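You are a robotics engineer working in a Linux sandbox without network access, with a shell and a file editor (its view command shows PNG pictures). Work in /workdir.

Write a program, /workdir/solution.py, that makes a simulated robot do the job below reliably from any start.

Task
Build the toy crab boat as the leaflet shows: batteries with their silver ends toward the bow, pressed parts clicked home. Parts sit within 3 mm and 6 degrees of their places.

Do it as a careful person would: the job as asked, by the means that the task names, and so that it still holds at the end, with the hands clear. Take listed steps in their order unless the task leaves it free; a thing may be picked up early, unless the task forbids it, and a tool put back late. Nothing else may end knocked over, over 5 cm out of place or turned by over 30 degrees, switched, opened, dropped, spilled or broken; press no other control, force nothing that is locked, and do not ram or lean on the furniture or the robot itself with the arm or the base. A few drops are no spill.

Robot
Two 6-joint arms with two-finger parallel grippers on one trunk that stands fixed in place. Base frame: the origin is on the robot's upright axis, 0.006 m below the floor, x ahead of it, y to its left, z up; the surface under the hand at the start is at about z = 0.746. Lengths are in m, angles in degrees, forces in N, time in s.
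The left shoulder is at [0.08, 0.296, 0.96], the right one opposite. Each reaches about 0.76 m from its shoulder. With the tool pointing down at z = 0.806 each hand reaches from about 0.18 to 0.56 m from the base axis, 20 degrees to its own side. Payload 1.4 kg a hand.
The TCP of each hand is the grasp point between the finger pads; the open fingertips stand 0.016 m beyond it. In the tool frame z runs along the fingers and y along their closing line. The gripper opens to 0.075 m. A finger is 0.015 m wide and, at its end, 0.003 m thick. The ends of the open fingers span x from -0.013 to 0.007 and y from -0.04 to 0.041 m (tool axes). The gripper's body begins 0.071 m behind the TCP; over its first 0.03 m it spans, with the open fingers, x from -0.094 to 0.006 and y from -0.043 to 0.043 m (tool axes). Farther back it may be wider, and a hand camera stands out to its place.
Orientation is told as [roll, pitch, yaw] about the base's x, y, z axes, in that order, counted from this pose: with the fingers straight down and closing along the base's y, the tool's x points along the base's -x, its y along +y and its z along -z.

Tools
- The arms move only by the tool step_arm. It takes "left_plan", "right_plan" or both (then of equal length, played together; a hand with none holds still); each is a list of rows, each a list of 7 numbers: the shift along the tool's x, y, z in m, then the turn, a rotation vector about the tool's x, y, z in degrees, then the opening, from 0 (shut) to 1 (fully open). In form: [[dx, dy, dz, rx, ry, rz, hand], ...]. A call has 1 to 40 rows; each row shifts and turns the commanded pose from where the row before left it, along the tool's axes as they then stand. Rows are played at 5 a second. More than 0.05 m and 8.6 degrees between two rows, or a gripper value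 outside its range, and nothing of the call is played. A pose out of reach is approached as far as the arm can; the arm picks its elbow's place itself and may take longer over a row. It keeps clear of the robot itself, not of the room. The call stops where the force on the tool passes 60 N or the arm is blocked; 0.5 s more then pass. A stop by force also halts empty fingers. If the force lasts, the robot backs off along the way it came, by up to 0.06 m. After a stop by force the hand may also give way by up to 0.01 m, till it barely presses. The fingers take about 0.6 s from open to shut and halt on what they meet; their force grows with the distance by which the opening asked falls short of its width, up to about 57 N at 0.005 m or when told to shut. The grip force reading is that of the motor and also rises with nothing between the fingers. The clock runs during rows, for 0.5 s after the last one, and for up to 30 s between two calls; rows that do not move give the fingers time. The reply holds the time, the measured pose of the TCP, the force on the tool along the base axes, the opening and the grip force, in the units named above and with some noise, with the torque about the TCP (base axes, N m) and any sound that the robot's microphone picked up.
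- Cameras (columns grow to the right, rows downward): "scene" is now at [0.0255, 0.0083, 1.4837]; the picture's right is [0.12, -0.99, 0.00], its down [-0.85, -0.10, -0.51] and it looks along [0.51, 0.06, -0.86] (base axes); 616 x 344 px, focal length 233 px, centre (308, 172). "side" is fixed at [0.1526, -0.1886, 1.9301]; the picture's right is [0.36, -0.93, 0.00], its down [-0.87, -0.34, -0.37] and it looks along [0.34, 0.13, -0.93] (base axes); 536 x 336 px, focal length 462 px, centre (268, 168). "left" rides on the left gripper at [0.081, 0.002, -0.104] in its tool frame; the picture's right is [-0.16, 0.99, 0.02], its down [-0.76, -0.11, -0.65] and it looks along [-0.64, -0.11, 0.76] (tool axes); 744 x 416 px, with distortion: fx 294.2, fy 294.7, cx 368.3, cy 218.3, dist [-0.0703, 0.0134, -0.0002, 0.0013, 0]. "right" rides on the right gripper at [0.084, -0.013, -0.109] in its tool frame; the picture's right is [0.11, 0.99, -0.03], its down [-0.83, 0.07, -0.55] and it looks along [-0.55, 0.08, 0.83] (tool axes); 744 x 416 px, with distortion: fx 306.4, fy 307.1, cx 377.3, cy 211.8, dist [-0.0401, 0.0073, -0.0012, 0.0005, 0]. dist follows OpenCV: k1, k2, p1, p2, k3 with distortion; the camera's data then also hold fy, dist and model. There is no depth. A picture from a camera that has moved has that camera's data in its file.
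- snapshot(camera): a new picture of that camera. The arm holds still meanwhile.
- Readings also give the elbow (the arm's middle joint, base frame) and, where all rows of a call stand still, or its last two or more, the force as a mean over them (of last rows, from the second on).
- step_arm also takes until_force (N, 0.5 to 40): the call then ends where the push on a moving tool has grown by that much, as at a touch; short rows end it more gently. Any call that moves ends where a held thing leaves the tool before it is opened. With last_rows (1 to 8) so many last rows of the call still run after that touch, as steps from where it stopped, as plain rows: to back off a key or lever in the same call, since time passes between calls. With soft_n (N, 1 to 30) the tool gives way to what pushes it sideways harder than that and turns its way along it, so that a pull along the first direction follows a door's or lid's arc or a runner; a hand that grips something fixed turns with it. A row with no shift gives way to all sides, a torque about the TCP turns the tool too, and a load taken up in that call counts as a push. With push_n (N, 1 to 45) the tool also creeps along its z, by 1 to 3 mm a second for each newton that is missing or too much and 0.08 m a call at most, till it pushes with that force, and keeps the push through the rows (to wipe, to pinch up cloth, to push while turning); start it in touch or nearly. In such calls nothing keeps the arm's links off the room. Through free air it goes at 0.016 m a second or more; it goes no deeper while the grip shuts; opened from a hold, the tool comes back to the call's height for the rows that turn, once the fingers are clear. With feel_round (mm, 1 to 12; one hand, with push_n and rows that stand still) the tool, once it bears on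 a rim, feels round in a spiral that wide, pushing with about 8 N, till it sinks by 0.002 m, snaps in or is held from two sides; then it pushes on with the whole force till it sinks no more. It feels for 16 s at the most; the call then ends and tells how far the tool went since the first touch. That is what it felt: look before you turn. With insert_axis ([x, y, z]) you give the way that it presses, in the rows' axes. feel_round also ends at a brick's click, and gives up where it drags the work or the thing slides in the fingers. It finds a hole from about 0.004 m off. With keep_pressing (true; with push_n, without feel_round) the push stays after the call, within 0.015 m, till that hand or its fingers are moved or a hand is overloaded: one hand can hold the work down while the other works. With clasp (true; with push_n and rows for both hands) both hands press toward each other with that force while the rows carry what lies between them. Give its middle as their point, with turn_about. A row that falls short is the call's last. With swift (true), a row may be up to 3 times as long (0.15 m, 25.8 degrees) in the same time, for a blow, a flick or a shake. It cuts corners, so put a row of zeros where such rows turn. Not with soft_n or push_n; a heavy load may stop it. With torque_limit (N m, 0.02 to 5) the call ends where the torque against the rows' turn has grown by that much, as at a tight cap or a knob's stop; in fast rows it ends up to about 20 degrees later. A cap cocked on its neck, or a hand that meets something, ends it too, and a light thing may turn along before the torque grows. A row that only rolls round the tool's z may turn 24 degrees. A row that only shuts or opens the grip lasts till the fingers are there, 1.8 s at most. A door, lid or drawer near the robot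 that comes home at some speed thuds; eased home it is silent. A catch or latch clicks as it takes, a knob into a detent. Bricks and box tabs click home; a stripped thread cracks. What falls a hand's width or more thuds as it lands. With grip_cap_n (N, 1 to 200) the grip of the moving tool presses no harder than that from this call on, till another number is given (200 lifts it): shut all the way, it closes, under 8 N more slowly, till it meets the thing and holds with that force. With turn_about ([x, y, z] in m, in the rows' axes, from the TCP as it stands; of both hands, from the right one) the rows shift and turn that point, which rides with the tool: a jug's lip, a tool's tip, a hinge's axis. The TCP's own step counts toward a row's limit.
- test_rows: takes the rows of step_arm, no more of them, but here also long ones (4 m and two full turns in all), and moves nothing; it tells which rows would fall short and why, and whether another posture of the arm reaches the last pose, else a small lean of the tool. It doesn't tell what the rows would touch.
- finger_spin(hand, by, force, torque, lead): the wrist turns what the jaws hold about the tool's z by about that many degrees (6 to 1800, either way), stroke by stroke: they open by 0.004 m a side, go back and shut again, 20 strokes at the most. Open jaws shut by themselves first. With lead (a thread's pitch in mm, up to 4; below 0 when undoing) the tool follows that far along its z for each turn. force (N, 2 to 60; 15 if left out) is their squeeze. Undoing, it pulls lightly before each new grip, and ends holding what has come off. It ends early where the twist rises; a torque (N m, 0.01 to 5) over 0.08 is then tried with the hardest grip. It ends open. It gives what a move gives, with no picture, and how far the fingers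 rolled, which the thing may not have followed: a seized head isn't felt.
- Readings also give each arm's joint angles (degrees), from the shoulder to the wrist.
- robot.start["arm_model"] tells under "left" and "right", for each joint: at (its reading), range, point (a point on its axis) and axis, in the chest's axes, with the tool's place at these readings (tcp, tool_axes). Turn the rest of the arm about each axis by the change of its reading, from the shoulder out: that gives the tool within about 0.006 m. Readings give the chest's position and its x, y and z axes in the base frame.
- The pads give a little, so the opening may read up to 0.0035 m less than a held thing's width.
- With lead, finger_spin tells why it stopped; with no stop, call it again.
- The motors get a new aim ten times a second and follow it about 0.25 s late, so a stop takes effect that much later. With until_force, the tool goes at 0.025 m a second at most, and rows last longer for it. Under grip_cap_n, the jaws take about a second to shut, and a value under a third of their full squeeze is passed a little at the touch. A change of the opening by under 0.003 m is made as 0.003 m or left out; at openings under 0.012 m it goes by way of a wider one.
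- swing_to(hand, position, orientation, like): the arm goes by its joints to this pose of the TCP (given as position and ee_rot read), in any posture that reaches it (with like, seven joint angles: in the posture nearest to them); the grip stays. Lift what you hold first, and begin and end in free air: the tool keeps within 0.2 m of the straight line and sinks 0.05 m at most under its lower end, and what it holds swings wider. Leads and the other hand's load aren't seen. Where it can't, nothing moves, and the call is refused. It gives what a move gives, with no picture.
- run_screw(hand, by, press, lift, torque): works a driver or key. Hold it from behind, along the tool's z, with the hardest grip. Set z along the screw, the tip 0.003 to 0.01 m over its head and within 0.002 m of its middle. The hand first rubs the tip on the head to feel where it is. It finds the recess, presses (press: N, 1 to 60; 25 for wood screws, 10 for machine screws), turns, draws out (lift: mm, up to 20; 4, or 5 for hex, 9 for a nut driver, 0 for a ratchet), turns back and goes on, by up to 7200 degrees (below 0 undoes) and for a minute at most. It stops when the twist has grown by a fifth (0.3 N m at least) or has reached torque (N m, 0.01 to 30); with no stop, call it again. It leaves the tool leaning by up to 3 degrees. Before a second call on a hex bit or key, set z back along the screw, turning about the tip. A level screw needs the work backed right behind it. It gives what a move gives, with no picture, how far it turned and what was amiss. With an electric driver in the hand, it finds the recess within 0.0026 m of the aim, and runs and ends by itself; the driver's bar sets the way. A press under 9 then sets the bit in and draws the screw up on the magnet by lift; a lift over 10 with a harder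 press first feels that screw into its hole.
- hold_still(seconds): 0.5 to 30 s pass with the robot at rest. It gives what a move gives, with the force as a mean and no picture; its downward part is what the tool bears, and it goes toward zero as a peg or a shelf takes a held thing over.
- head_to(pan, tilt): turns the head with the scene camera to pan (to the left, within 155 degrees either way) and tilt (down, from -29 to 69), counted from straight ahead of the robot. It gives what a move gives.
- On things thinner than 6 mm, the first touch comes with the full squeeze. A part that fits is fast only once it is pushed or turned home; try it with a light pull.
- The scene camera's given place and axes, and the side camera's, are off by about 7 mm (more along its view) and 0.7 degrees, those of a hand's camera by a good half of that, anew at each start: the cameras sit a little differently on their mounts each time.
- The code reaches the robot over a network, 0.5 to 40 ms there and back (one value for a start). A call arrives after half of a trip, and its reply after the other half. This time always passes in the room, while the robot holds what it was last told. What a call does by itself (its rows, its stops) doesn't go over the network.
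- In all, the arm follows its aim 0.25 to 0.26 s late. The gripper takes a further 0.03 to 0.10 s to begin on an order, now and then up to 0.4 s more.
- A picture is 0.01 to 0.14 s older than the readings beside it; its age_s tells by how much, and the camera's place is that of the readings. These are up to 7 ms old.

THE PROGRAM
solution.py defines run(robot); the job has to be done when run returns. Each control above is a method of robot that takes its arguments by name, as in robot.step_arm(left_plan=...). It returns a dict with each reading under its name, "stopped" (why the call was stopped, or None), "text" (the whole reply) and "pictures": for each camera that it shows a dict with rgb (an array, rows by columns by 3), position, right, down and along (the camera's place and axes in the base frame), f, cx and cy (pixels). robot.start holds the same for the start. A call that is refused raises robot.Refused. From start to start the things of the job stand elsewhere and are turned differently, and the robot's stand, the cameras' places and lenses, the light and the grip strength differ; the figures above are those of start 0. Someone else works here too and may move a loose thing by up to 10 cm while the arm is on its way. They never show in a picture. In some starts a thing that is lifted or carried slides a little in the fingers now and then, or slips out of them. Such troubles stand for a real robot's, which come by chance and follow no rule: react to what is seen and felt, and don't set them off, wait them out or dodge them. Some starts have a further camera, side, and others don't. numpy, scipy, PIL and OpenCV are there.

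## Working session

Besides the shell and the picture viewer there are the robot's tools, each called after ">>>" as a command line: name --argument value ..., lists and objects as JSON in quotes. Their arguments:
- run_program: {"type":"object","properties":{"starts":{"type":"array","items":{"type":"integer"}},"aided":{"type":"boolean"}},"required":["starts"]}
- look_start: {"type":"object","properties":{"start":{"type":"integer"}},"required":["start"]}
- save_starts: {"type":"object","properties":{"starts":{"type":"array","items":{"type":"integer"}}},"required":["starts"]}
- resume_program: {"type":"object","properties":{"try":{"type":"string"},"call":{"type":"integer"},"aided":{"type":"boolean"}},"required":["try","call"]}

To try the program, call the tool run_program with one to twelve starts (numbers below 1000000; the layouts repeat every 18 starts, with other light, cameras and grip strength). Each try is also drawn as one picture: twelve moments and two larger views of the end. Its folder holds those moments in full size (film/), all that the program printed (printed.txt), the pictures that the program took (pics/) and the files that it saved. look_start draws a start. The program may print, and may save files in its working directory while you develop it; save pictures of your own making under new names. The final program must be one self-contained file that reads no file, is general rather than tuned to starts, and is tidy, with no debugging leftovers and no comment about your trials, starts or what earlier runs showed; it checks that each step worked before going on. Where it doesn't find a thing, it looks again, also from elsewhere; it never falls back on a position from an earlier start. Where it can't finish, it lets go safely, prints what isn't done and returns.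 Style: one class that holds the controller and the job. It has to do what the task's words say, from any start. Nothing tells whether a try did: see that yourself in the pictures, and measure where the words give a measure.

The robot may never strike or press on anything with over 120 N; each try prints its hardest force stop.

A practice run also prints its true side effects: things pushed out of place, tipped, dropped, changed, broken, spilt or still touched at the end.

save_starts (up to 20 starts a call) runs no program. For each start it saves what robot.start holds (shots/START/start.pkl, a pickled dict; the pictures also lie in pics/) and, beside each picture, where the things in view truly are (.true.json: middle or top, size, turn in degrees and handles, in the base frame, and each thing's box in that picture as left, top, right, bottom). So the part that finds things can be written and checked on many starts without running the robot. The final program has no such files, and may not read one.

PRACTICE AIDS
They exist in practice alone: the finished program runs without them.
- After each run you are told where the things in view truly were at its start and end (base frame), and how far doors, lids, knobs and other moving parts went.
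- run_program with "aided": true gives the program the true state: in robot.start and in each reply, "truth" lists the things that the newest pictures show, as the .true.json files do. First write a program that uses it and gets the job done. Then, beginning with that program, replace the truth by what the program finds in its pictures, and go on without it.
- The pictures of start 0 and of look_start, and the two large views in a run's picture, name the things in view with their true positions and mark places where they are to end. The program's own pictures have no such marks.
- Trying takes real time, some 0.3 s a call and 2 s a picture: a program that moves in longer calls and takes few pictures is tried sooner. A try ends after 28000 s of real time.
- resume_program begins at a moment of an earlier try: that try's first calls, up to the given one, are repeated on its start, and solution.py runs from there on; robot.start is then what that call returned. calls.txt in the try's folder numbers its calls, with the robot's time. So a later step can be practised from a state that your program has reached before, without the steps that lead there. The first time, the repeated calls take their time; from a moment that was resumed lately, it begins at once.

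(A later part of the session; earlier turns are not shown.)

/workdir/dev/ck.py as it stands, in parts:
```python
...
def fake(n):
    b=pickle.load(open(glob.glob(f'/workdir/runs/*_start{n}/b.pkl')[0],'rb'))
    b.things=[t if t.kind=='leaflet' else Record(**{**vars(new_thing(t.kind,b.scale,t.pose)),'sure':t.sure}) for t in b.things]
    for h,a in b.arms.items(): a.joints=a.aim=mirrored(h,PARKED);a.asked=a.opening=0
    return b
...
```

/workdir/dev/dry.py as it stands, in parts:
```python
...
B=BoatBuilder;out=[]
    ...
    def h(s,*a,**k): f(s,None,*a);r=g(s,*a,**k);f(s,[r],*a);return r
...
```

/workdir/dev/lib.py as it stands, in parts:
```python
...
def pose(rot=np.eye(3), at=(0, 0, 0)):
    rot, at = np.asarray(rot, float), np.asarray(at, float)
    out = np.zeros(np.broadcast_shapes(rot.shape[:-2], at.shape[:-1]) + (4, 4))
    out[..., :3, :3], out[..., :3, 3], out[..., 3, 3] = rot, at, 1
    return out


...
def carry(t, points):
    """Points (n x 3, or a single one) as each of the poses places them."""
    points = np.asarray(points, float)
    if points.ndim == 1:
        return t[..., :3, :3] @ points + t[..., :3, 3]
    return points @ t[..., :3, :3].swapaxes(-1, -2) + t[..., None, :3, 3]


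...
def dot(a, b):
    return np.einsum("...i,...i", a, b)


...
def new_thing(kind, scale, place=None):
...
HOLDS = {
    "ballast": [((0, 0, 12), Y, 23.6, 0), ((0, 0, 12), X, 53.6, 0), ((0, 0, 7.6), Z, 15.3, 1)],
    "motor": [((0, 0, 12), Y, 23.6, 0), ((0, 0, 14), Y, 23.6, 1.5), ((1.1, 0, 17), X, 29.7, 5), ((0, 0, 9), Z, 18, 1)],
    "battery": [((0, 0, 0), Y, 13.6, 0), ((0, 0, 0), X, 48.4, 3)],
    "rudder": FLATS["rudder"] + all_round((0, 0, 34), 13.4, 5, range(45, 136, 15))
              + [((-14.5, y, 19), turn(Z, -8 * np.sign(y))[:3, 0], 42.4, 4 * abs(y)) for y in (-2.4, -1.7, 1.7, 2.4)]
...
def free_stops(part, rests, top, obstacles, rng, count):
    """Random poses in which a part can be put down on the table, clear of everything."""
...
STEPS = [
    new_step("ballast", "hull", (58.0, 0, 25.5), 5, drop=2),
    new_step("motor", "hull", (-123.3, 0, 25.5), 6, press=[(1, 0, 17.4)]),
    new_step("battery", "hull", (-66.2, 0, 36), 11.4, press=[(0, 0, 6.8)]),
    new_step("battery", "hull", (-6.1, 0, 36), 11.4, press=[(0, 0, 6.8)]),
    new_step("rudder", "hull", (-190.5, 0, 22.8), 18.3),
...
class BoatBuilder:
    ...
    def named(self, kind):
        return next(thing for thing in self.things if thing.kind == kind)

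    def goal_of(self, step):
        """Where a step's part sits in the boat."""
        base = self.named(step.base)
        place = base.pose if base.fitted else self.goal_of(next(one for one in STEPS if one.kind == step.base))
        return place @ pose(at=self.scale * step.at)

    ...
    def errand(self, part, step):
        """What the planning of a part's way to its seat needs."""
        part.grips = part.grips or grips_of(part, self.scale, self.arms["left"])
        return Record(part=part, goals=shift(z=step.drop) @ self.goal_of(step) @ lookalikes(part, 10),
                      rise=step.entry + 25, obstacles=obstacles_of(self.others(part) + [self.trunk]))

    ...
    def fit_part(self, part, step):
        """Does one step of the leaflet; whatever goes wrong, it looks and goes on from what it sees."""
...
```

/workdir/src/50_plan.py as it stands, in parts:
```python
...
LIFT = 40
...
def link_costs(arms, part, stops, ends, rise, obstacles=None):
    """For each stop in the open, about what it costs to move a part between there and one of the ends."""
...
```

```bash
cd /workdir && sed -n 145,235p src/35_shapes.py; sed -n '/^# Where a part can be held/,/^def link_costs/p' src/50_plan.py; cat dev/dry.py; cat dev/ck.py
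```

```text
    return [lathe(["yellow", "black", "black", "black", "yellow"],
                  [(radius, 0), (radius, 25.7), (radius, top), (bore, top), (bore, 0)], hollow=True)]


def twofold(axis, x=0, z=0):
    return shift(x, 0, z) @ turn(axis, [0, 180]) @ shift(-x, 0, -z)


def design(solids, twins=AS_IT_IS, axis=None, usual=1, mimics=AS_IT_IS):
    """A kind of thing: its shape, the turns that leave it looking the same, the axis of a round one,
    in how many ways it usually lies, and the turns that leave it with much the same outline."""
    return Record(solids=solids, twins=twins, axis=axis, usual=usual, mimics=mimics[1:])


DESIGNS = {
    "hull on slipway": design(hull_shape() + slipway_shape()),
    "hull": design(hull_shape()),
    "slipway": design(slipway_shape()),
    "deck": design(deck_shape()),
    "rack": design(rack_shape()),
    "roof": design(roof_shape(), mimics=twofold(Z)),
    "wheelhouse": design(wheelhouse_shape(), mimics=pairs(twofold(X, z=20.9), turn(Z, [0, 90, 180, 270]))),
    "creel": design(creel_shape(), twofold(Z)),
    "hatch": design(hatch_shape(), twofold(Z), mimics=turn(Z, [0, 90])),
    "ballast": design(ballast_shape(), pairs(twofold(X, z=7.8), twofold(Z))),
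    "battery": design(battery_shape(), axis=X, mimics=twofold(Z)),
    "ring": design(ring_shape(), twofold(X, z=5), Z),
    "rudder": design(rudder_shape(), usual=3),
    "stack": design(stack_shape(), axis=Z, mimics=twofold(X, z=17.5)),
    "drum": design(drum_shape(), twofold(Z), Y),
    "motor": design(motor_shape(), twofold(X, z=9), mimics=twofold(Z, 1.1)),
    "mast": design(mast_shape(), twofold(Z), usual=2),
    "red light": design(light_shape("red lamp"), axis=Z, usual=2),
    "green light": design(light_shape("green lamp"), axis=Z, usual=2),
}


def new_thing(kind, scale, place=None):
    made = DESIGNS[kind]
    twins, mimics = (pose(turns[:, :3, :3], scale * turns[:, :3, 3]) for turns in (made.twins, made.mimics))
    thing = Record(kind=kind, mesh=mesh_of(made.solids, scale), twins=twins, mimics=mimics, axis=made.axis, pose=place,
                   sure=place is not None, fitted=kind == "hull", clicked=False, grips=None, moves=0)
    thing.rests = resting_poses(thing)
    return thing


def lookalikes(thing, step):
    """All turns that leave a thing looking the same, for a round one in steps of so many degrees."""
    return thing.twins if thing.axis is None else pairs(thing.twins, turn(thing.axis, np.arange(0, 360, step)))


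def resting_poses(thing):
    """The ways in which a thing can lie on a level top, with its middle over the origin; the upright way first."""
    corners = thing.mesh.corners
    a, b, c = corners[thing.mesh.faces.T]
    volumes = dot(a, np.cross(b, c))
    centre = volumes @ (a + b + c) / 4 / volumes.sum()
    planes = ConvexHull(corners - centre).equations
    feet = -planes[:, :3] * planes[:, 3:]
    steady = -planes[(feet @ planes[:, :3].T + planes[:, 3]).max(1) < 1e-6, :3]
    ups, turns = [Z], lookalikes(thing, 10)[:, :3, :3]
    for way in (Y, -Y, X, -X, -Z):
        up = steady[(steady @ way).argmax()]
        if angle(up, way) < 25 and angle((turns @ up)[:, None], np.array(ups)).min() > 35:
            ups.append(up)
    rests = np.array([pose(Rotation.align_vectors([Z], [up])[0].as_matrix()) for up in ups])
    middles = carry(rests, thing.mesh.middle)
    return shift(-middles[:, 0], -middles[:, 1], -carry(rests, corners)[..., 2].min(1)) @ rests
# Where a part can be held: the point between the pads, the closing line, the width, and a cost.
# A part that swivels on its peg is turned by one of its flats.
FLATS = {"mast": [((0, y, 97.4), X, 3.6, 0) for y in (-19, 19)],
         "rudder": [((-20, 0, 27), Y, 3.6, 0), ((-27, 0, 18), Y, 3.6, 1)]}
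HOLDS = {
    "ballast": [((0, 0, 12), Y, 23.6, 0), ((0, 0, 12), X, 53.6, 0), ((0, 0, 7.6), Z, 15.3, 1)],
    "motor": [((0, 0, 12), Y, 23.6, 0), ((0, 0, 14), Y, 23.6, 1.5), ((1.1, 0, 17), X, 29.7, 5), ((0, 0, 9), Z, 18, 1)],
    "battery": [((0, 0, 0), Y, 13.6, 0), ((0, 0, 0), X, 48.4, 3)],
    "rudder": FLATS["rudder"] + all_round((0, 0, 34), 13.4, 5, range(45, 136, 15))
              + [((-14.5, y, 19), turn(Z, -8 * np.sign(y))[:3, 0], 42.4, 4 * abs(y)) for y in (-2.4, -1.7, 1.7, 2.4)]
              + [((1, 0, 30.2), Z, 23.7, 2)],
    "deck": [((46.1, 0, 13), X, 49.4, 1), ((32, 0, 13), Y, 43.2, 3), ((-13.1, 0, 16), Y, 46.6, 0)],
    "creel": [((0, 0, 18), Y, 38.4, 0), ((0, 0, 11.5), X, 30, 4)],
    "drum": [((0, 0, 0), X, 17.4, 0), ((0, 0, 0), Y, 52, 3)],
    "hatch": all_round((0, 0, 15), 11.6) + [((0, 0, 7), X, 34.1, 3), ((0, 0, 7), Y, 40, 3)],
    "mast": all_round((0, 0, 10), 15.8, 0) + all_round((0, 0, 32), 7.1, 1) + all_round((0, 0, 65), 6.5, 2),
    "ring": [((0, 0, 5.8), X, 35, 0)],
    "wheelhouse": [((0, 0, 33), Y, 50.2, 0), ((0, 0, 33), X, 56.2, 0.5), ((0, 0, 21), Z, 41.8, 2),
                   *[((0, y, 35), Y, 3.3, 3) for y in (-23.4, 23.4)],
                   *[((x, 0, 35), X, 3.3, 3) for x in (-26.4, 26.4)]],
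    "roof": all_round((-16.1, 0, 17.5), 11.4, 0.5) + [((0, 0, 8), Y, 55.5, 0)],
    "red light": [((0, 0, 10), X, 12.6, 0), ((0, 0, 13), X, 12.6, 1)],
    "green light": [((0, 0, 10), X, 12.6, 0), ((0, 0, 13), X, 12.6, 1)],
    "stack": [((0, 0, 25), X, 21.4, 0)],
}
PAD_X = -2
PAD = shift(PAD_X, 0, 10)
FINGERTIP = np.array([PAD_X, 0, 15.5])
BACK_OFF = 55
WAY_BACK = shift(z=[0, -8, -25, -BACK_OFF])
LIFT = 40


def grasp_spread(mesh, grasp):
    """The covariance of a held part's pose: it may have slid along the pads, or turned between them."""
    into = np.kron(np.eye(2), grasp[:3, :3].T)
    return (into @ np.diag([2, 0.5, 2, *np.radians([1.2, 1, 1.2])]) ** 2 @ into.T + swivel_spread(mesh, 0 * Z, Z, 3)
            + swivel_spread(mesh, (inverse(grasp) @ PAD)[:3, 3], grasp[1, :3], 4))


def grips_of(part, scale, arm, holds=HOLDS):
    """The tool poses, in a part's own frame, in which the hand can hold it."""
    body = obstacles_of([Record(mesh=part.mesh, pose=shift(z=1000))])
    depths, leans = np.array([12, 10, 7, 2]), np.r_[0:360:5, 42.5:360:90, 47.5:360:90]
    hands = pairs(pairs(turn(Y, leans), twofold(Z)), shift(-PAD_X, 0, -depths))
    rows = []
    for centre, line, width, cost in holds[part.kind]:
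        down = X if line[2] else -Z
        tools = pose(np.stack([np.cross(line, down), line, down], 1), scale * np.array(centre)) @ hands
        fits = np.all([ball_room(body, shift(z=1000) @ tools, hand_balls(arm, scale * width + gap), 2) > least
                       for gap, least in ((3, 0.3), (12, 1))], 0)
        for gap in (12, 24):
            balls = hand_balls(arm, scale * width + gap)
            fits[fits] = ball_room(body, shift(z=1000) @ tools[fits], balls[balls[:, 2] < -15], 6) > 5
        rows += [(tool, scale * width, cost + (depth / 8) ** 2, scale * np.array(centre))
                 for tool, depth in zip(tools[fits], np.resize(depths, len(tools))[fits])]
    return Record(**dict(zip(("tools", "widths", "costs", "centres"), map(np.array, zip(*rows)))))


def grip_options(arm, grips, places, rise, wanted=True):
    """The grips that an arm reaches on a part in any of the places, and can lift it by rise with."""
    upward = places[:, 2, :3] @ grips.tools[:, :3, :3]
    grip, place = np.nonzero((upward[..., 2] < 0.1) & (abs(upward[..., 1]) < 0.62) & np.reshape(wanted, (-1, 1)))
    tools = places[place] @ grips.tools[grip]
    tilt, low_eye = angle(tools[:, :3, 2], -Z), np.maximum(0.35 - tools[:, 2, :3] @ unit(arm.mount[:3, 3]), 0)
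    cost = posture_cost(arm, tools) + (tilt / 40) ** 2 + (tilt / 55) ** 6 + 12 * tools[:, 2, 1] ** 2 + 12 * low_eye ** 2
    good = np.isfinite(cost)
    ends = np.array([shift(z=rise) @ tools[good], tools[good] @ shift(z=-BACK_OFF)])
    balls = np.vstack([hand_balls(arm, 30)[-len(PALM_BALLS) - 1:] + (0, 0, 0, 2), FINGER_BALLS])
    good[good] = np.isfinite(posture_cost(arm, ends)).all(0) & (table_room(tools[good], balls) > 1.2)
    return Record(grip=grip[good], place=places[place[good]], tool=tools[good], cost=cost[good], rise=rise,
                  opening=np.full(good.sum(), np.nan))


def check_option(arm, grips, options, number, obstacles, gaps):
    """Adds to an option's cost how tight it is for the hand, with the best of the gaps beside the part."""
    tool, width = options.tool[number], grips.widths[options.grip[number]]
    balls = hand_balls(arm, width)
    room = ball_room(obstacles, tool[None], balls, 2)[0]
    if room > 1.2:
        lifted = shift(z=np.linspace(0, options.rise, 4)) @ tool
        room = min(ball_room(obstacles, lifted, balls, 12).min(), link_room(arm, obstacles, lifted[::3], 12).min())
    best = (np.inf, 0)
    for opening in np.minimum(width + 2 * np.array(gaps), FULL_OPENING) if room > 1.2 else ():
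        least = min(room, ball_room(obstacles, tool @ WAY_BACK, hand_balls(arm, opening), 12).min())
        if least > 1.2:
            best = min(best, (12 / least + 4 * gaps[0] / (opening - width), opening))
    options.cost[number] += best[0]
    options.opening[number] = best[1]


def plan_move(arm, part, start, goals, rise, obstacles, limit=np.inf):
    """The best way for one arm to take a part from start to one of the goals, if it costs less than limit."""
    grips = part.grips
    take = grip_options(arm, grips, start @ lookalikes(part, 10), LIFT)
    leave = grip_options(arm, grips, goals, rise, np.isin(np.arange(len(grips.costs)), take.grip))
    while len(leave.grip):
        least = np.full((2, len(grips.costs)), np.inf)
        hopes = [options.cost + 3 * np.isnan(options.opening) for options in (take, leave)]
        for row, options, hope in zip(least, (take, leave), hopes):
            np.minimum.at(row, options.grip, hope)
        total = least.sum(0) + grips.costs
        grip = total.argmin()
        if not total[grip] < limit:
            break
        first, second = (np.where(options.grip == grip, hope, np.inf).argmin()
                         for options, hope in zip((take, leave), hopes))
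        if np.isnan(leave.opening[second]):
            check_option(arm, grips, leave, second, obstacles, (3.5, 2))
        elif np.isnan(take.opening[first]):
            check_option(arm, grips, take, first, obstacles, (8, 5, 3))
        else:
            twin = inverse(start) @ take.place[first]
            return Record(arm=arm, cost=total[grip], goal=leave.place[second] @ inverse(twin), hold=grips.tools[grip],
                          grip=twin @ grips.tools[grip], centre=carry(twin, grips.centres[grip]),
                          width=grips.widths[grip], opening=take.opening[first])
    return None


def best_move(arms, part, start, goals, rise, obstacles, limit=np.inf):
    best = None
    for arm in arms:
        best = plan_move(arm, part, start, goals, rise, obstacles, best.cost if best else limit) or best
    return best


def link_costs(arms, part, stops, ends, rise, obstacles=None):
# kinematic dry run of the job logic
from ck import *
import lib
B=BoatBuilder;out=[]
B.posture=lambda s,a:np.array(a.joints,float)
def glide(s,a,postures,pace=40,**k):
    a.joints=a.aim=np.array(postures[-1]);a.opening=a.opening if a.held else a.asked;return True
B.glide=glide
def settle(s,a,t,o,*x): a.joints=a.aim=solve_arm(a.root,t@inverse(o));return 0
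B.settle=settle;B.swing=B.see_boat=lambda *a:None;B.push=lambda *a:True;B.bow=lambda *a:None;B.look=lambda s,a:Record(pose=s.tool(a)@a.mount);B.sight=lambda s,a,p:(p.pose,1);B.see_grasp=lambda s,a,*x:s.holding(a);B.force_lead=lambda *a:0
def fingers(s,a,o,**k): a.asked=o;a.opening=s.w if k else o
B.set_fingers=fingers
def insert(s,a,st,seat): settle(s,a,shift(z=st.drop)@seat,a.grasp);s.clicks+=1;return True
B.insert=insert
def check(s,p,st,*v): p.pose=s.seat_of(p,st);p.sure=True
B.check_seat=check
def locate(s,p):
    v=s.look_at(carry(p.pose,surface_points(p.mesh,24)[0]),p,2,120+p.mesh.radius);len(v)<2 and out.append('V%d'%len(v));p.sure=True;return True
B.locate=locate
def wrap(n,f):
    g=getattr(B,n)
    def h(s,*a,**k): f(s,None,*a);r=g(s,*a,**k);f(s,[r],*a);return r
    setattr(B,n,h)
def pk(s,r,p,m):
    s.w=m.width
    if not r: out.append('%s%s%.0f%s'%('' if p.kind==s.cur else p.kind[:4]+'.',m.arm.hand[0],m.cost,'S'*(m.centre is None)))
wrap('pick',pk);wrap('rake',lambda s,r,p,m:r or out.append('RAKE(%s %s c%.0f t%.0f %s)'%(p.kind[:4],m.arm.hand[0],m.cost,angle((p.pose@m.grip)[:3,2],-Z),m.stroke[:2].round())))
wrap('travel',lambda s,r,a,g:r and not r[0] and (out.append('NOWAY(%s%s)'%(a.hand[0],'h'*bool(a.held))),pickle.dump((s,a,g),open('/tmp/noway%s_%d.pkl'%(n,len(out)),'wb'))))
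wrap('fits_in',lambda s,r,*a:r and not r[0] and out.append('NOFIT'))
wrap('watch',lambda s,r,a,*x:r and not x[-1] and out.append('NOWATCH'))
for n in sys.argv[1:]:
    b=fake(n);out.clear();t0=time.time()
    for st in STEPS:
        b.cur=st.kind
        if st.kind=='deck': out.append('|G:');b.gather()
        p=next(t for t in b.things if t.kind==st.kind and not t.fitted);k=len(out);out.append('|'+st.kind[:4]+':');t=time.time()
        if not b.fit_part(p,st):
            out.append('FAILED');p.pose=b.goal_of(st);p.fitted=True
            for a in b.arms.values(): a.held=None
        if len(out)==k+2 and int(out[-1][1:])<20: del out[k:]
    for st in STEPS:
        if st.kind in FLATS:
            for yaw in (10,-35):
                p=b.named(st.kind);p.fitted=False;p.pose=b.goal_of(st)@turn(Z,yaw);b.w=4;b.swivel(p,st) or out.append('NOSWIVEL%s%d'%(st.kind,yaw));p.fitted=True
    print(n,' '.join(out).replace(': ',':'),'t%.0f'%(time.time()-t0),flush=True)
import os;os.environ.setdefault('OPENBLAS_NUM_THREADS','1')
import sys;sys.path.insert(0,'/workdir/dev')
from lib import *
import pickle,glob,time
np.set_printoptions(precision=1,suppress=True,linewidth=220)
def ck(run,n):
    b=BoatBuilder.__new__(BoatBuilder);vars(b).update(pickle.load(open(glob.glob('/workdir/runs/*'+run)[-1]+f'/ck{n}.pkl','rb')));return b
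def fake(n):
    b=pickle.load(open(glob.glob(f'/workdir/runs/*_start{n}/b.pkl')[0],'rb'))
    b.things=[t if t.kind=='leaflet' else Record(**{**vars(new_thing(t.kind,b.scale,t.pose)),'sure':t.sure}) for t in b.things]
    for h,a in b.arms.items(): a.joints=a.aim=mirrored(h,PARKED);a.asked=a.opening=0
    return b
COL={'wood':(140,190,220),'brown':(50,80,120),'slipway':(40,70,110),'blue':(110,50,20),'oxide':(40,40,140),'black':(20,20,20),'white':(240,240,240),'lead':(90,90,90),'red':(30,30,220),'cell':(40,100,20),'green':(60,130,40),'net':(40,90,190),'orange':(30,110,250),'yellow':(30,190,230),'red lamp':(0,0,255),'green lamp':(0,220,0),'brass':(40,160,190),'any':(200,200,255)}
def topmap(b,k=.55,label=''):
    im=np.full((int(900*k),int(1500*k),3),170,np.uint8);px=lambda p:np.round(np.stack([(700-p[...,1])*k,(1000-p[...,0])*k],-1)).astype(np.int32)
    cv2.fillConvexPoly(im,px(b.top),(215,215,215));F=[];names=list(PAINTS)
    for t in b.scene():
        c=carry(t.pose,t.mesh.corners)[t.mesh.faces];F+=[(f[:,2].mean(),f,names[p]) for f,p in zip(c,t.mesh.paints)]
    for _,f,p in sorted(F,key=lambda x:x[0]): cv2.fillConvexPoly(im,px(f),COL.get(p,(150,150,150)))
    for a in b.arms.values():
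        for r in(690,750): cv2.circle(im,tuple(map(int,px(a.root[:3,3]))),int(r*k),(255,0,0),1)
    cv2.putText(im,str(label),(5,25),0,.9,(0,0,255),2);return im
def fake_views(n,b):
    _,V,_=pickle.load(open(glob.glob(f'/workdir/runs/*_start{n}/cal2.pkl')[0],'rb'))
    for a in b.arms.values(): a.odds=paint_odds(a.white)
    for v in V:
        v.white,v.odds=b.arms[v.hand].white,b.arms[v.hand].odds
        for x in [v]+v.robot: x.pose=b.trunk.pose@x.pose
    return V
def rundir(run): return glob.glob('/workdir/runs/*'+run)[-1]
def pictures(run):
    "call number -> picture file"
    d=rundir(run);F=sorted((f for f in glob.glob(d+'/pics/*.png') if '/000_' not in f),key=lambda f:int(os.path.basename(f).split('_')[0]))
    return dict(zip([int(l.split()[0]) for l in open(d+'/calls.txt') if 'snapshot' in l],F))
def picture(f):
    import json;return {**json.load(open(f[:-3]+'json')),'rgb':cv2.imread(f)[...,::-1]}
def plays(run): return {int(w[0]):(w[1],w[2],np.array(w[3:],float)) for w in map(str.split,open(rundir(run)+'/plays.txt'))}
def survey_of(run):
    d=rundir(run);f=d+'/cal2.pkl'
    if not os.path.exists(f):
        st=pickle.load(open('/workdir/shots/%s/start.pkl'%run.split('start')[1],'rb'));b=BoatBuilder(Record(start=st));V=[];PI=list(pictures(run).values());M={}
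        for h,a in b.arms.items(): M[h]=inverse(tool_pose(arm_root(h),a.joints))@a.lens.pose;a.joints=a.aim=mirrored(h,PARKED);a.opening=a.asked=0
        for h,a in b.arms.items():
            for a.aim in mirrored(h,SURVEY):
                p=picture(PI[len(V)]);a.joints=solve_arm(arm_root(h),camera_pose(p)@inverse(M[h]));b.robot.snapshot=lambda camera:{'text':'','pictures':{camera:p}};V.append(b.snapshot(a))
            a.joints=a.aim=mirrored(h,PARKED)
        M=b.calibrate(V);b.robot=b.reply=None;pickle.dump((b,V,M),open(f,'wb'))
    return pickle.load(open(f,'rb'))
def cropv(v,at,size,n,bodies=(),scene=()):
    a=np.array(at)-v.pose[:3,3];d=length(a);a=a/d;r=unit(np.cross(a,Z));W=pose(np.stack([r,np.cross(a,r),a],1),v.pose[:3,3]);f=n*d/size
    y,x=np.mgrid[:n,:n];uv=to_pixels(v,carry(inverse(v.pose)@W,np.stack([(x-n/2)/f,(y-n/2)/f,1+0*x],-1))).astype(np.float32)
    im=(255*(cv2.remap(v.rgb,uv,None,cv2.INTER_CUBIC)/255)**.8).astype(np.uint8)
    for body in bodies:
        p=carry(inverse(W)@body.pose,visible_edges(v,body,list(scene) or list(bodies),300,None).points)
        for q in p[:,:2]/p[:,2:]*f+n/2: abs(q).max()<3000 and cv2.circle(im,(int(q[0]*16),int(q[1]*16)),8,(0,255,255),-1,cv2.LINE_AA,4)
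    return im[...,::-1].copy()
def cropl(v,at,size,n,lines):
    im=cropv(v,at,size,n);a=np.array(at)-v.pose[:3,3];d=length(a);a=a/d;r=unit(np.cross(a,Z));W=pose(np.stack([r,np.cross(a,r),a],1),v.pose[:3,3]);f=n*d/size
    for l in lines:
        if l.view is v:
            p=carry(inverse(W)@l.body.pose,l.edges.points)
            for q,w in zip(p[:,:2]/p[:,2:]*f+n/2,l.fit):
                if abs(q).max()<3000: cv2.circle(im,(int(q[0]*16),int(q[1]*16)),10,(255,0,255) if w<.25 else (255,255,0) if l.body is lines[0].body else (0,255,0),-1,cv2.LINE_AA,4)
    return im
def spy_fit():
    import lib;F=[];f=lib.fit_edges
    def g(*a,**k): r=f(*a,**k);F.append(r);return r
    lib.fit_edges=g;return F
SURVEYED=lambda:[f[14:-6] for f in sorted(glob.glob('/workdir/runs/*/b.pkl'),key=lambda f:int(f[:-6].split('start')[1]))]
def surveyed(run):
    b=ck(run,70) if os.path.exists(rundir(run)+'/ck70.pkl') and int(run.split('start')[1])>17 else None
    _,V,_=survey_of(run)
    for a in b.arms.values(): a.odds=paint_odds(a.white)
    for v in V:
        v.white,v.odds=b.arms[v.hand].white,b.arms[v.hand].odds
        for x in [v]+v.robot: x.pose=b.trunk.pose@x.pose
    return b,V
```

```bash
cd /workdir/dev && cat > t60.py <<'E'
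from ck import *
for k in HOLDS:
    t=new_thing(k,1.0);c=t.mesh.corners;a,b_,cc=c[t.mesh.faces.T];v=dot(a,np.cross(b_,cc));cen=v@(a+b_+cc)/4/v.sum();o=[]
    for r in t.rests:
        p=carry(r,c);m=carry(r,cen);low=p[p[:,2]<0.3][:,:2]
        try: h=ConvexHull(low).equations;d=-(h[:,:2]@m[:2]+h[:,2]).max()
        except Exception: d=0
        o.append('%s tip%.0f'%(r[2,:3].round(1),np.degrees(np.arctan2(d,m[2]))))
    print(k,*o,sep=' | ')
E
python3 t60.py
cat > t61.py <<'E'
import sys;A=sys.argv[1:];sys.argv=['x']
from dry import *
import dry;dry.n='x'
class Many(Exception): pass
adv=B.advance
def capped(s,p,st,*a):
    if p.moves>=6: raise Many
    return adv(s,p,st,*a)
B.advance=capped
n=A[0];rng=np.random.default_rng(int(n))
for i,st in enumerate(STEPS):
    if st.kind in('deck','green light') or i and STEPS[i-1].kind==st.kind or A[1:] and st.kind.split()[0] not in A[1:]: continue
    for r in range(1,len(new_thing(st.kind,1).rests)):
        b=fake(n);out.clear();t0=time.time();b.cur=st.kind
        for s2 in STEPS[:i]:
            p=next(t for t in b.things if t.kind==s2.kind and not t.fitted);p.pose=b.goal_of(s2);p.fitted=True
        p=next(t for t in b.things if t.kind==st.kind and not t.fitted);e=b.errand(p,st)
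        p.pose=free_stops(p,p.rests[r:r+1],b.top,e.obstacles,rng,5)[0];p.sure=True;at=p.pose[:2,3].round()
        try: ok=b.fit_part(p,st)
        except Many: ok='MANY'
        print(st.kind,p.rests[r][2,:3].round(1),at,ok,' '.join(out),'t%.0f'%(time.time()-t0),flush=True)
E
timeout 560 python3 t61.py 0 ballast motor battery rudder creel drum > /tmp/a0.txt 2>&1 & timeout 560 python3 t61.py 0 hatch ring mast wheelhouse roof red stack > /tmp/a1.txt 2>&1; wait; cat /tmp/a0.txt /tmp/a1.txt
```

```text
ballast | [0. 0. 1.] tip57 | [0. 1. 0.] tip33 | [1. 0. 0.] tip16
motor | [0. 0. 1.] tip45 | [0. 1. 0.] tip25 | [1. 0. 0.] tip5 | [-1.  0.  0.] tip20
battery | [0. 0. 1.] tip15 | [1. 0. 0.] tip16 | [-1.  0.  0.] tip16
rudder | [0. 0. 1.] tip4 | [ 0.1  1.  -0. ] tip61 | [ 0.1 -1.   0. ] tip61 | [ 0.2  0.  -1. ] tip2
deck | [0. 0. 1.] tip85 | [-0.  1.  0.] tip5 | [-0. -1.  0.] tip5 | [1. 0. 0.] tip1 | [-1.  0.  0.] tip1 | [-0.  0. -1.] tip43
creel | [0. 0. 1.] tip52 | [ 0.  1. -0.] tip32 | [ 1.  -0.  -0.2] tip10 | [-0.2 -0.  -1. ] tip11
drum | [0. 0. 1.] tip0 | [0. 1. 0.] tip5
hatch | [0. 0. 1.] tip65 | [0. 1. 0.] tip0 | [1. 0. 0.] tip0 | [ 0.  0. -1.] tip22
mast | [0. 0. 1.] tip10 | [ 1.   0.1 -0. ] tip7 | [ 0.  0. -1.] tip1
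ring | [0. 0. 1.] tip68
wheelhouse | [0. 0. 1.] tip50 | [-0.  1.  0.] tip32 | [-0. -1.  0.] tip32 | [1. 0. 0.] tip37 | [-1.  0.  0.] tip30 | [ 0.  0. -1.] tip50
roof | [0. 0. 1.] tip74 | [-0.1  0.  -1. ] tip33
red light | [0. 0. 1.] tip41 | [ 0.1  1.  -0. ] tip7 | [ 0.  0. -1.] tip17
green light | [0. 0. 1.] tip41 | [ 0.1  1.  -0. ] tip7 | [ 0.  0. -1.] tip17
stack | [0. 0. 1.] tip32 | [ 0.1  1.  -0. ] tip7 | [ 0.  0. -1.] tip32
ballast [0. 1. 0.] [ 504. -489.] MANY r11 l10 l12 l13 l11 r11 t43
ballast [1. 0. 0.] [ 559. -270.] True r19 r13 t5
motor [0. 1. 0.] [ 450. -312.] MANY r11 l12 l12 l14 l14 l13 t41
motor [1. 0. 0.] [266. 456.] True l16 l14 t4
motor [-1.  0.  0.] [ 465. -134.] True r11 l22 t7
battery [1. 0. 0.] [ 470. -243.] True r19 l14 t8
battery [-1.  0.  0.] [392. 164.] True l22 t5
rudder [ 0.1  1.  -0. ] [297. 345.] True l14 l15 l17 l16 l32 l9 t24
rudder [ 0.1 -1.   0. ] [391. 316.] True l30 l9 t3
rudder [ 0.2  0.  -1. ] [357. 158.] MANY l9 r10 l10 l10 r11 l11 t37
creel [ 0.  1. -0.] [ 374. -101.] True r12 r23 l11 t11
creel [ 1.  -0.  -0.2] [ 457. -118.] True r11 l26 t8
creel [-0.2 -0.  -1. ] [296. 265.] MANY l12 r12 l13 r13 r13 r14 t75
drum [0. 1. 0.] [ 399. -133.] True r16 t4
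hatch [0. 1. 0.] [ 449. -142.] True l17 l12 t6
hatch [1. 0. 0.] [368. 278.] True r17 l12 t7
hatch [ 0.  0. -1.] [393. -75.] MANY r13 l13 l14 l14 l15 l15 t127
mast [ 1.   0.1 -0. ] [487. 215.] True r24 r11 t10
mast [ 0.  0. -1.] [ 456. -135.] MANY r8 r8 r8 r8 r8 r8 t55
wheelhouse [-0.  1.  0.] [257. 322.] True l14 r12 t4
wheelhouse [-0. -1.  0.] [340. -86.] True r8 r17 t3
wheelhouse [1. 0. 0.] [298. 325.] True l7 l13 l8 r12 t10
wheelhouse [-1.  0.  0.] [ 396. -205.] True r13 r12 t4
wheelhouse [ 0.  0. -1.] [348. 159.] MANY l11 r11 l12 r12 r12 r13 t49
roof [-0.1  0.  -1. ] [ 382. -112.] MANY r10 r11 l10 l11 l11 l12 t31
red light [ 0.1  1.  -0. ] [ 446. -109.] True r16 r24 t31
```

```bash
cd /workdir/dev && grep -c LOST ../runs/0[345]*/log.txt | awk -F: '{s+=$2;n++} END{print s,n}'; grep -h -B0 -A12 LOST ../runs/0[45]*/log.txt | grep "locate" | cut -c1-120 | head -30; cat > t62.py <<'E'
from ck import *
b=fake('0');rng=np.random.default_rng(0)
for k in sys.argv[1:]:
    k=k.replace('_',' ');st=next(s for s in STEPS if s.kind==k);p=b.named(k);e=b.errand(p,st);print(k,len(p.grips.costs),np.unique(p.grips.widths.round(),return_counts=True))
    S=[free_stops(p,p.rests[r:r+1],b.top,e.obstacles,rng,25) for r in range(len(p.rests))]
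    for i,s in enumerate(S):
        t=time.time();print(' ',p.rests[i][2,:3].round(1),['%.0f'%np.percentile(link_costs(b.arms.values(),p,s,s2,LIFT),20,method='nearest') for s2 in S],'%.1fs'%(time.time()-t),flush=True)
E
timeout 250 python3 t62.py ballast motor creel rudder stack >/tmp/a0.txt 2>&1 & timeout 250 python3 t62.py hatch wheelhouse roof red_light >/tmp/a1.txt 2>&1; wait; cat /tmp/a0.txt /tmp/a1.txt; sed -n '/^def reachable_tools/,$p' ../src/50_plan.py
```

```text
29 59
 565 1018  994  locate True [520.8 244.6   6.8] up[0.1 1.  0. ] hd-89
 862 1539 1518  locate True [823.7 535.7  11.1] up[-0.4 -0.   0.9] hd-109
 869 1558 1536  locate True [824.7 535.1  11.6] up[-0.4  0.   0.9] hd-109
 875 1578 1554  locate True [823.9 535.3  11.7] up[-0.4  0.   0.9] hd-109
 404  721  828  locate True [481.  161.9   6.9] up[0.1 1.  0. ] hd-133
2062 3267 4156  locate True [ 299.6 -200.    10.8] up[-0.1  1.  -0. ] hd145
 300  616  867  locate True [487.5 154.5  -0. ] up[-0.  0.  1.] hd-67
 446  834  762  locate True [ 360.5 -128.     2.5] up[0. 0. 1.] hd-88
 905 1650 1547  locate True [677.3 339.2  -1.4] up[0. 0. 1.] hd-108
 932 1698 1577  locate True [675.2 331.8  -1.2] up[ 0. -0.  1.] hd-124
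 219  493  504  locate True [688.5 155.6   0.4] up[0. 0. 1.] hd-115
 244  562  572  locate True [453.4 472.8  -0.1] up[-0. -0.  1.] hd-77
1008 1696 1879  locate True [ 403.1 -344.8    7.3] up[ 0.1  1.  -0. ] hd-36
 715 1400 1279  locate True [448.9 -29.1  18.2] up[ 1.   0.2 -0.1] hd-79
1353 2483 2408  locate True [482.3 552.6   6.2] up[-0.1  1.  -0. ] hd-56
 437  826  897  locate True [ 378.2 -152.5   -0.1] up[ 0. -0.  1.] hd-81
 709 1282 1253  locate True [408.6 -34.2  16.7] up[ 1.  -0.  -0.2] hd-139
 973 1813 1724  locate True [ 455.2 -518.8    7.3] up[ 0.1  1.  -0. ] hd-145
1021 1922 1803  locate True [ 517.7 -667.1    7.3] up[ 0.  1. -0.] hd-32
 786 1501 1408  locate True [415.8 318.   -0. ] up[-0.  0.  1.] hd-146
1037 1972 1860  locate True [ 503.2 -467.9    7. ] up[0.1 1.  0. ] hd-168
1073 2046 1915  locate True [ 546.6 -488.5    0.7] up[-0. -0.  1.] hd-84
 413  787  776  locate True [474.  151.8   7. ] up[ 0.1 -1.   0. ] hd105
  89  161  207   locate True [ 342.2 -148.8    0.2] up[-0. -0.  1.] hd-98
 353  670  864   locate True [403.3   9.8   6.6] up[-0.1  1.  -0. ] hd-78
 931 2105 2615     locate True [ 375.8 -325.4    6.7] up[ 0.1  1.  -0. ] hd-157
ballast 1920 (array([16., 24., 56.]), array([640, 640, 640]))
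  [0. 0. 1.] ['5', 'inf', '10'] 0.3s
  [0. 1. 0.] ['inf', '5', '11'] 0.3s
  [1. 0. 0.] ['9', '11', '4'] 0.3s
motor 1944 (array([19., 24., 31.]), array([ 640, 1280,   24]))
  [0. 0. 1.] ['5', 'inf', '10', '11'] 0.4s
  [0. 1. 0.] ['inf', '6', '11', '12'] 0.3s
  [1. 0. 0.] ['10', '12', '4', 'inf'] 0.4s
  [-1.  0.  0.] ['11', '12', 'inf', '4'] 0.4s
creel 1280 (array([31., 40.]), array([640, 640]))
  [0. 0. 1.] ['4', '16', 'inf', 'inf'] 0.3s
  [ 0.  1. -0.] ['16', '8', 'inf', '14'] 0.3s
  [ 1.  -0.  -0.2] ['inf', 'inf', '4', '8'] 0.3s
  [-0.2 -0.  -1. ] ['inf', '14', '8', '5'] 0.3s
rudder 5756 (array([ 4., 14., 25., 44.]), array([ 773, 2178,  245, 2560]))
  [0. 0. 1.] ['4', '22', '23', 'inf'] 0.8s
  [ 0.1  1.  -0. ] ['19', '7', 'inf', '19'] 0.7s
  [ 0.1 -1.   0. ] ['20', 'inf', '7', '20'] 0.7s
  [ 0.2  0.  -1. ] ['inf', '20', '21', '5'] 0.8s
stack 640 (array([22.]), array([640]))
  [0. 0. 1.] ['4', '10', 'inf'] 0.4s
  [-0.1  1.   0. ] ['11', '5', 'inf'] 0.2s
  [ 0.  0. -1.] ['inf', 'inf', '5'] 0.3s
hatch 1695 (array([12., 35., 41.]), array([415, 640, 640]))
  [0. 0. 1.] ['5', '14', '12', 'inf'] 0.4s
  [0. 1. 0.] ['13', '7', 'inf', '14'] 0.3s
  [1. 0. 0.] ['13', 'inf', '7', '14'] 0.3s
  [ 0.  0. -1.] ['inf', '13', '14', '8'] 0.3s
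wheelhouse 2323 (array([ 3., 43., 52., 58.]), array([403, 640, 640, 640]))
  [0. 0. 1.] ['4', '10', '10', '9', '9', 'inf'] 0.5s
  [-0.  1.  0.] ['10', '4', 'inf', '11', '11', '11'] 0.5s
  [-0. -1.  0.] ['10', 'inf', '4', '11', '11', '12'] 0.5s
  [1. 0. 0.] ['9', '12', '11', '4', 'inf', '10'] 0.5s
  [-1.  0.  0.] ['9', '11', '12', 'inf', '4', '12'] 0.5s
  [ 0.  0. -1.] ['inf', '11', '11', '10', '11', '5'] 0.5s
roof 1340 (array([12., 58.]), array([700, 640]))
  [0. 0. 1.] ['5', 'inf'] 0.2s
  [-0.1  0.  -1. ] ['inf', '4'] 0.1s
red light 1280 (array([13.]), array([1280]))
  [0. 0. 1.] ['5', 'inf', 'inf'] 0.5s
  [ 0.1  1.  -0. ] ['inf', '6', 'inf'] 0.3s
  [ 0.  0. -1.] ['inf', 'inf', '5'] 0.3s
def reachable_tools(arm, points, obstacles, rng, count):
    """Up to so many random, free tool poses that an arm reaches with its fingertips at one of the points."""
    draws, kept = 5 * count, np.zeros((0, 4, 4))
    for _ in range(6):
        if len(kept) < 10:
            outward = heading(points[0] - arm.root[:3, 3]) + rng.normal(0, 30, draws)
            tilt = 70 * np.sqrt(rng.random(draws))
            turns = turn(Z, outward) @ turn(Y, 180 - tilt) @ turn(Z, rng.uniform(0, 360, draws))
        else:
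            turns = pose(rng.choice(kept, draws)[:, :3, :3])
            turns = turns @ nudge(rng.normal(size=(draws, 6)) * (0, 0, 0, .06, .06, .2))
        tools = pose(at=rng.choice(points, draws)) @ turns @ pose(at=-FINGERTIP)
        tools = tools[np.isfinite(posture_cost(arm, tools))][:count]
        kept = np.vstack([kept, tools[ball_room(obstacles, tools, hand_balls(arm, 0, True), 1) > 0]])
        if len(kept) >= count:
            break
    return kept[:count]


def pinch(points, facing, half):
    """How the pads would close, from half an opening, on points in the tool's frame that face so far along y.

    Gives a cost, which is 10 if they can't hold them, and the middle and the width of what they hold."""
    x, y, z = points.T
    level = (abs(x - PAD_X) < 5) & (abs(z - 6) < 9)
    between = level & (abs(y) < half)
    if between.sum() < 8 or (level & (abs(abs(y) - half - 2) < 2)).any():
        return 10, 0, 0
    y, facing, on_pad = y[between], facing[between], points[between, ::2]
    touched = y > y.max() - 0.8, y < y.min() + 0.8
    square = min(facing[touched[0]].max(), -facing[touched[1]].min())
    askew = length(on_pad[touched[0]].mean(0) - on_pad[touched[1]].mean(0)) / (np.ptp(y) + 4)
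    return min(20 * (1 - square) + 8 * askew, 10), (y.max() + y.min()) / 2, np.ptp(y)


def check_snatch(move, own, obstacles):
    """Adds to a rough grip's cost how awkward and how tight it is, with the best opening."""
    way, room, move.opening = np.array([*move.tool @ WAY_BACK, shift(z=LIFT) @ move.tool]), 1.5, 0
    for opening in np.minimum(move.width + np.array([10, 18, 28]), FULL_OPENING):
        balls = hand_balls(move.arm, opening)
        closing = np.vstack([hand_balls(move.arm, gap) for gap in np.linspace(move.width, opening, 5)])
        least = ball_room(obstacles, way[:1], closing, 8)[0]
        if least > room:
            least = min(least, ball_room(obstacles, way, balls, 8).min(), ball_room(own, way[:-1], balls, 8).min())
        if least > room:
            room, move.opening = least, opening
    move.cost += posture_cost(move.arm, way).max() + 14 / room if move.opening else np.inf


def plan_snatch(arm, part, obstacles, rng):
    """A rough grip on a part that lies where no proper one can be had; it will do to carry the part nearer."""
    points, faces = surface_points(part.mesh, int(np.clip(part.mesh.areas.sum() / 3, 800, 3000)))
    normals = part.mesh.normals[faces]
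    inner = rng.integers(len(points), size=20000)
    inner = carry(part.pose, points[inner] - rng.uniform(0, 9, (len(inner), 1)) * normals[inner])
    tools = reachable_tools(arm, inner, obstacles, rng, 15000) @ shift(z=4.5)
    own, good = obstacles_of([part]), []
    for _ in range(4):
        tools = shift(z=np.maximum(2.5 - table_room(tools, hand_balls(arm, 40)), 0)) @ tools
        tools = tools[np.isfinite(posture_cost(arm, np.array([tools, shift(z=LIFT) @ tools]))).all(0)]
        tools = tools[ball_room(obstacles, tools, hand_balls(arm, 20), 2) > 1.5][:1500 if good else None]
        found, enough = [], len(good) + 60
        for tool, half in zip(tools, itertools.cycle((14, 25, 50))):
            into = inverse(tool) @ part.pose
            near, facing = carry(into, points), normals @ into[1, :3]
            cost, middle, width = pinch(near, facing, half)
            if cost < 9 and width < 62:
                missed = np.array([pinch(near + 3 * way - middle * Y, facing, width / 2 + 9) for way in (X, -X, Z, -Z)])
                cost += missed[:, 0].sum() / 2 + np.minimum(abs(missed[:, 2] - width), 8).sum() / 4
                cost += 8 * tool[2, 1] ** 2 + length(carry(into, part.mesh.middle) - (PAD_X, middle, 8)) / 8
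                found.append(Record(arm=arm, cost=cost, tool=tool @ shift(y=middle), centre=None, width=width))
        for move in sorted(found, key=lambda move: move.cost)[:2500]:
            if len(good) < enough:
                check_snatch(move, own, obstacles)
                good += [move] * int(np.isfinite(move.cost))
        good = sorted(good, key=lambda move: move.cost)[:30]
        if not good:
            return None
        tools = rng.choice([move.tool for move in good], 4000) @ PAD
        tools = tools @ nudge(rng.normal(size=(len(tools), 6)) * (2, 1, 2, 0.06, 0.06, 0.12)) @ inverse(PAD)
    good[0].grip = inverse(part.pose) @ good[0].tool
    return good[0]


def best_touch(arm, part, tools, costs, strokes, obstacles):
    """The best of the poses in which the shut fingers can come down on a part and then make a stroke."""
    best, balls = None, hand_balls(arm, 0)
    costs = np.where(ball_room(obstacles, tools, balls, 2) > 1.5, costs, np.inf)
    for number in np.argsort(costs)[:min(np.isfinite(costs).sum(), 5000)]:
        if best and costs[number] + 2 > best.cost:
            break
        stroke = strokes[number]
        way = pose(at=[BACK_OFF * Z, 20 * Z, *np.linspace(0, stroke, 4), stroke + LIFT * Z]) @ tools[number]
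        room = ball_room(obstacles, way, balls, 7).min()
        cost = costs[number] + 14 / max(room, 1)
        if room > 1.5 and np.isfinite(posture_cost(arm, way)).all() and (not best or cost < best.cost):
            best = Record(arm=arm, cost=cost, grip=inverse(part.pose) @ tools[number], stroke=stroke, opening=0)
    return best


def plan_tamp(arm, part, point, obstacles, rng):
    """A pose in which the shut fingers can press down on a point of a part; they lie across a round one."""
    tools = reachable_tools(arm, carry(part.pose, [point]) + 4 * Z, obstacles, rng, 3000)
    costs = posture_cost(arm, tools) + (angle(tools[:, :3, 2], -Z) / 10) ** 2
    if part.axis is not None:
        axis = part.pose[:3, :3] @ part.axis
        edgeways = axis if abs(axis[2]) < 0.5 else unit(np.cross(Z, (part.pose - arm.root)[:3, 3]))
        costs += 20 * (tools[:, :3, 0] @ edgeways) ** 2
    return best_touch(arm, part, tools, costs, np.zeros((len(tools), 3)), obstacles)


def rake_strokes(arm, middle, skin, top, obstacles):
    """For all directions, the free stroke that makes a part easiest to take, and what is gained by it."""

    def trouble(points):
        outward = (points - arm.root[:3, 3]) * (1, 1, 0)
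        reach, crowd = length(outward), [70 - 100 * obstacles[1].query(points + far * (Z - unit(outward)))[0] / far
                                         for far in (20, 45, 70, 95)]
        return sum(np.maximum(excess, 0) for excess in (reach - 540, 240 - reach, 60 - inside(top, points), *crowd))

    strokes = turn(Z, np.arange(0, 360, 10))[:, None, :3, 0] * np.arange(0, 71, 5)[:, None]
    upper = skin[skin[:, 2] > skin[:, 2].min() + 5][::100]
    room = obstacles[0].query(upper + strokes[:, :, None], distance_upper_bound=9)[0].min(2)
    free = np.cumprod(room > min(room[0, 0] - 1, 8), 1)
    gains = free * (trouble(middle) - trouble(middle + strokes) + length(strokes) / 10)
    return strokes[np.arange(len(strokes)), gains.argmax(1)], gains.max(1)


def plan_rake(arm, part, top, obstacles, rng):
    """A stroke of the shut fingers that brings a part to where it is easier to take.

    They hook behind it if they can; otherwise they bear on its top."""
    middle, skin = carry(part.pose, part.mesh.middle), carry(part.pose, surface_points(part.mesh, 20000)[0])
    strokes, gains = rake_strokes(arm, middle, skin, top, obstacles)
    tools = reachable_tools(arm, rng.normal(skin, (8, 8, 4)), obstacles, rng, 15000)
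    if gains.max() < 3 or not len(tools):
        return None
    chosen = rng.choice(len(gains), len(tools), p=gains ** 2 / (gains @ gains))
    strokes, gains, ways = strokes[chosen], gains[chosen], unit(strokes[chosen])
    balls, across, relief = hand_balls(arm, 0), np.cross(Z, ways), np.zeros((300, 300))
    balls = balls[balls[:, 2] > -45]
    bottoms = carry(tools, balls[:, :3]) - np.outer(balls[:, 3], Z)

    def cells(points):
        return tuple(np.moveaxis(np.clip(points - middle + 150, 0, 299).astype(int), -1, 0)[:2])

    def rises(ahead, aside=0):
        """How far each ball has to rise to be clear of the part and the table, with the fingers shifted so far."""
        return relief[cells(bottoms + (ahead * ways + aside * across)[:, None])] - bottoms[..., 2]

    np.maximum.at(relief, cells(skin), skin[:, 2])
    relief = cv2.dilate(relief, np.ones((3, 3)))
    rest, floor = np.maximum(rises(0), rises(3)).max(1), -bottoms[..., 2].min(1)
    beside = np.array([np.maximum(rises(8, aside), rises(16, aside)).max(1) for aside in (-4, 0, 4)])
    grip = 0.3 + 0.7 * np.clip((beside.min(0) - rest) / 5, 0, 1)
    touching = bottoms[np.arange(len(tools)), rises(10).argmax(1)]
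    tools = shift(z=rest + 0.5) @ tools
    costs = (posture_cost(arm, tools) / 4 + (dot(touching - middle, across) / 4) ** 2
             + 5 * np.ptp(beside, axis=0) * (1 - grip) - 3 * np.sqrt(gains) * grip)
    move = best_touch(arm, part, tools, np.where(beside.min(0) > floor + 4, costs, np.inf), strokes, obstacles)
    if move:
        move.grip = inverse(part.pose) @ shift(z=3) @ part.pose @ move.grip
    return move


def cheapest(moves):
    return min(filter(None, moves), key=lambda move: move.cost, default=None)


def plan_view(arm, points, bodies, obstacles, others, distance, rng):
    """A posture from which an arm's camera sees the points, from another side than the other cameras, or None."""
    count, middle = 20000, points.mean(0)
    toward = unit(rng.normal(size=(count, 3)))
    toward[:, 2] = -abs(toward[:, 2])
    far = distance * rng.triangular(0.8, 0.8, 3.5, count)
    facing = turn(Z, heading(toward)) @ turn(Y, angle(toward, Z)) @ turn(Z, rng.uniform(0, 360, count))
    aside = rng.uniform((-22, -28), (3, 28), (count, 2))
    cameras = pose(at=middle - far[:, None] * toward) @ facing @ turn(X, aside[:, 0]) @ turn(Y, aside[:, 1])
    tools = cameras @ inverse(arm.mount)
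    cost = posture_cost(arm, tools) / 4 + 2 * far / distance
    cost += 4 * (toward[:, 2] + 0.65) ** 2 + 5 * (toward[:, 2] > -0.25)
    for other in others:
        way = unit(middle - other)
        cost += 4 * (toward @ way) ** 4 + 5 * (toward[:, :2] @ way[:2]) ** 2
    reached = np.isfinite(cost)
    for point in rng.choice(points, 12):
        cost[reached] += (cast(point, -toward[reached], bodies)[0] < far[reached]) / 2
    order = np.argsort(cost)[:min(np.isfinite(cost).sum(), 4000)]
    best = Record(cost=np.inf, posture=None)
    for first in range(0, len(order), 40):
        some = order[first:first + 40]
        if cost[some[0]] > best.cost or first >= 800 and best.posture is not None:
            break
        postures = solve_arm(arm.root, tools[some])
        free = np.all([arm_room(arm, obstacles, postures - (0, raised, 0, 0, 0, 0), arm.asked, 30) > 24
                       for raised in (0, 10, 22)], 0)
        for number, posture in zip(some[free], postures[free]):
            view = Record(**vars(arm.lens))
            view.pose = cameras[number]
            view.robot = arm_bodies(arm_frames(arm.root, posture), arm.asked, arm.mount, True)
            share = in_sight(view, points, bodies, 15).mean()
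            if share > 0.2 and cost[number] + 4 * (1 - share) < best.cost:
                best = Record(cost=cost[number] + 4 * (1 - share), posture=posture, arm=arm)
    return best


# ---------------------------------------------------------------- the leaflet's steps

def cocked(part, height):
    """The four ways in which a part can lie in its seat with one side still on a rim of this height."""
    along, across = np.degrees(np.minimum(height / np.ptp(part.mesh.corners, axis=0)[:2], 0.25))
    tilts = np.vstack([turn(Y, [-along, along]), turn(X, [across, -across])])
    return shift([1, -1, 0, 0], [0, 0, 1, -1], height / 2) @ tilts


def new_step(kind, base, at, entry, drop=0, press=()):
    """A part, what it sits on and where, how far over its seat it begins to go in, how far it may sink by itself,
    and where on it to press, if it has to click."""
    return Record(kind=kind, base=base, at=np.array(at), entry=entry, drop=drop, press=np.array(press))


STEPS = [
    new_step("ballast", "hull", (58.0, 0, 25.5), 5, drop=2),
    new_step("motor", "hull", (-123.3, 0, 25.5), 6, press=[(1, 0, 17.4)]),
    new_step("battery", "hull", (-66.2, 0, 36), 11.4, press=[(0, 0, 6.8)]),
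    new_step("battery", "hull", (-6.1, 0, 36), 11.4, press=[(0, 0, 6.8)]),
    new_step("rudder", "hull", (-190.5, 0, 22.8), 18.3),
    new_step("deck", "hull", (0, 0, 69.4), 7.6, press=[(4, 0, 4.2), (-136, 0, 4.2), (60, 0, 17.3)]),
    new_step("creel", "deck", (-96.2, 0, 4.2), 5.4, drop=1),
    new_step("creel", "deck", (-136.3, 0, 4.2), 5.4, drop=1),
    new_step("drum", "deck", (-13.1, 0, 19.5), 14),
    new_step("hatch", "deck", (-54.1, 0, 5.3), 5.7),
    new_step("ring", "deck", (124.2, 0, 4.2), 15, drop=4),
    new_step("mast", "deck", (94.1, 0, 4.2), 12),
    new_step("wheelhouse", "deck", (46.1, 0, 4.2), 13),
    new_step("roof", "wheelhouse", (0, 0, 36), 6, press=[(2, 0, 10.2), (-16.1, 0, 22.2)]),
    new_step("red light", "roof", (20.1, 18, 10.2), 8, press=[(0, 0, 16.5)]),
    new_step("green light", "roof", (20.1, -18, 10.2), 8, press=[(0, 0, 16.5)]),
    new_step("stack", "roof", (-16.1, 0, 10.2), 12),
]
```

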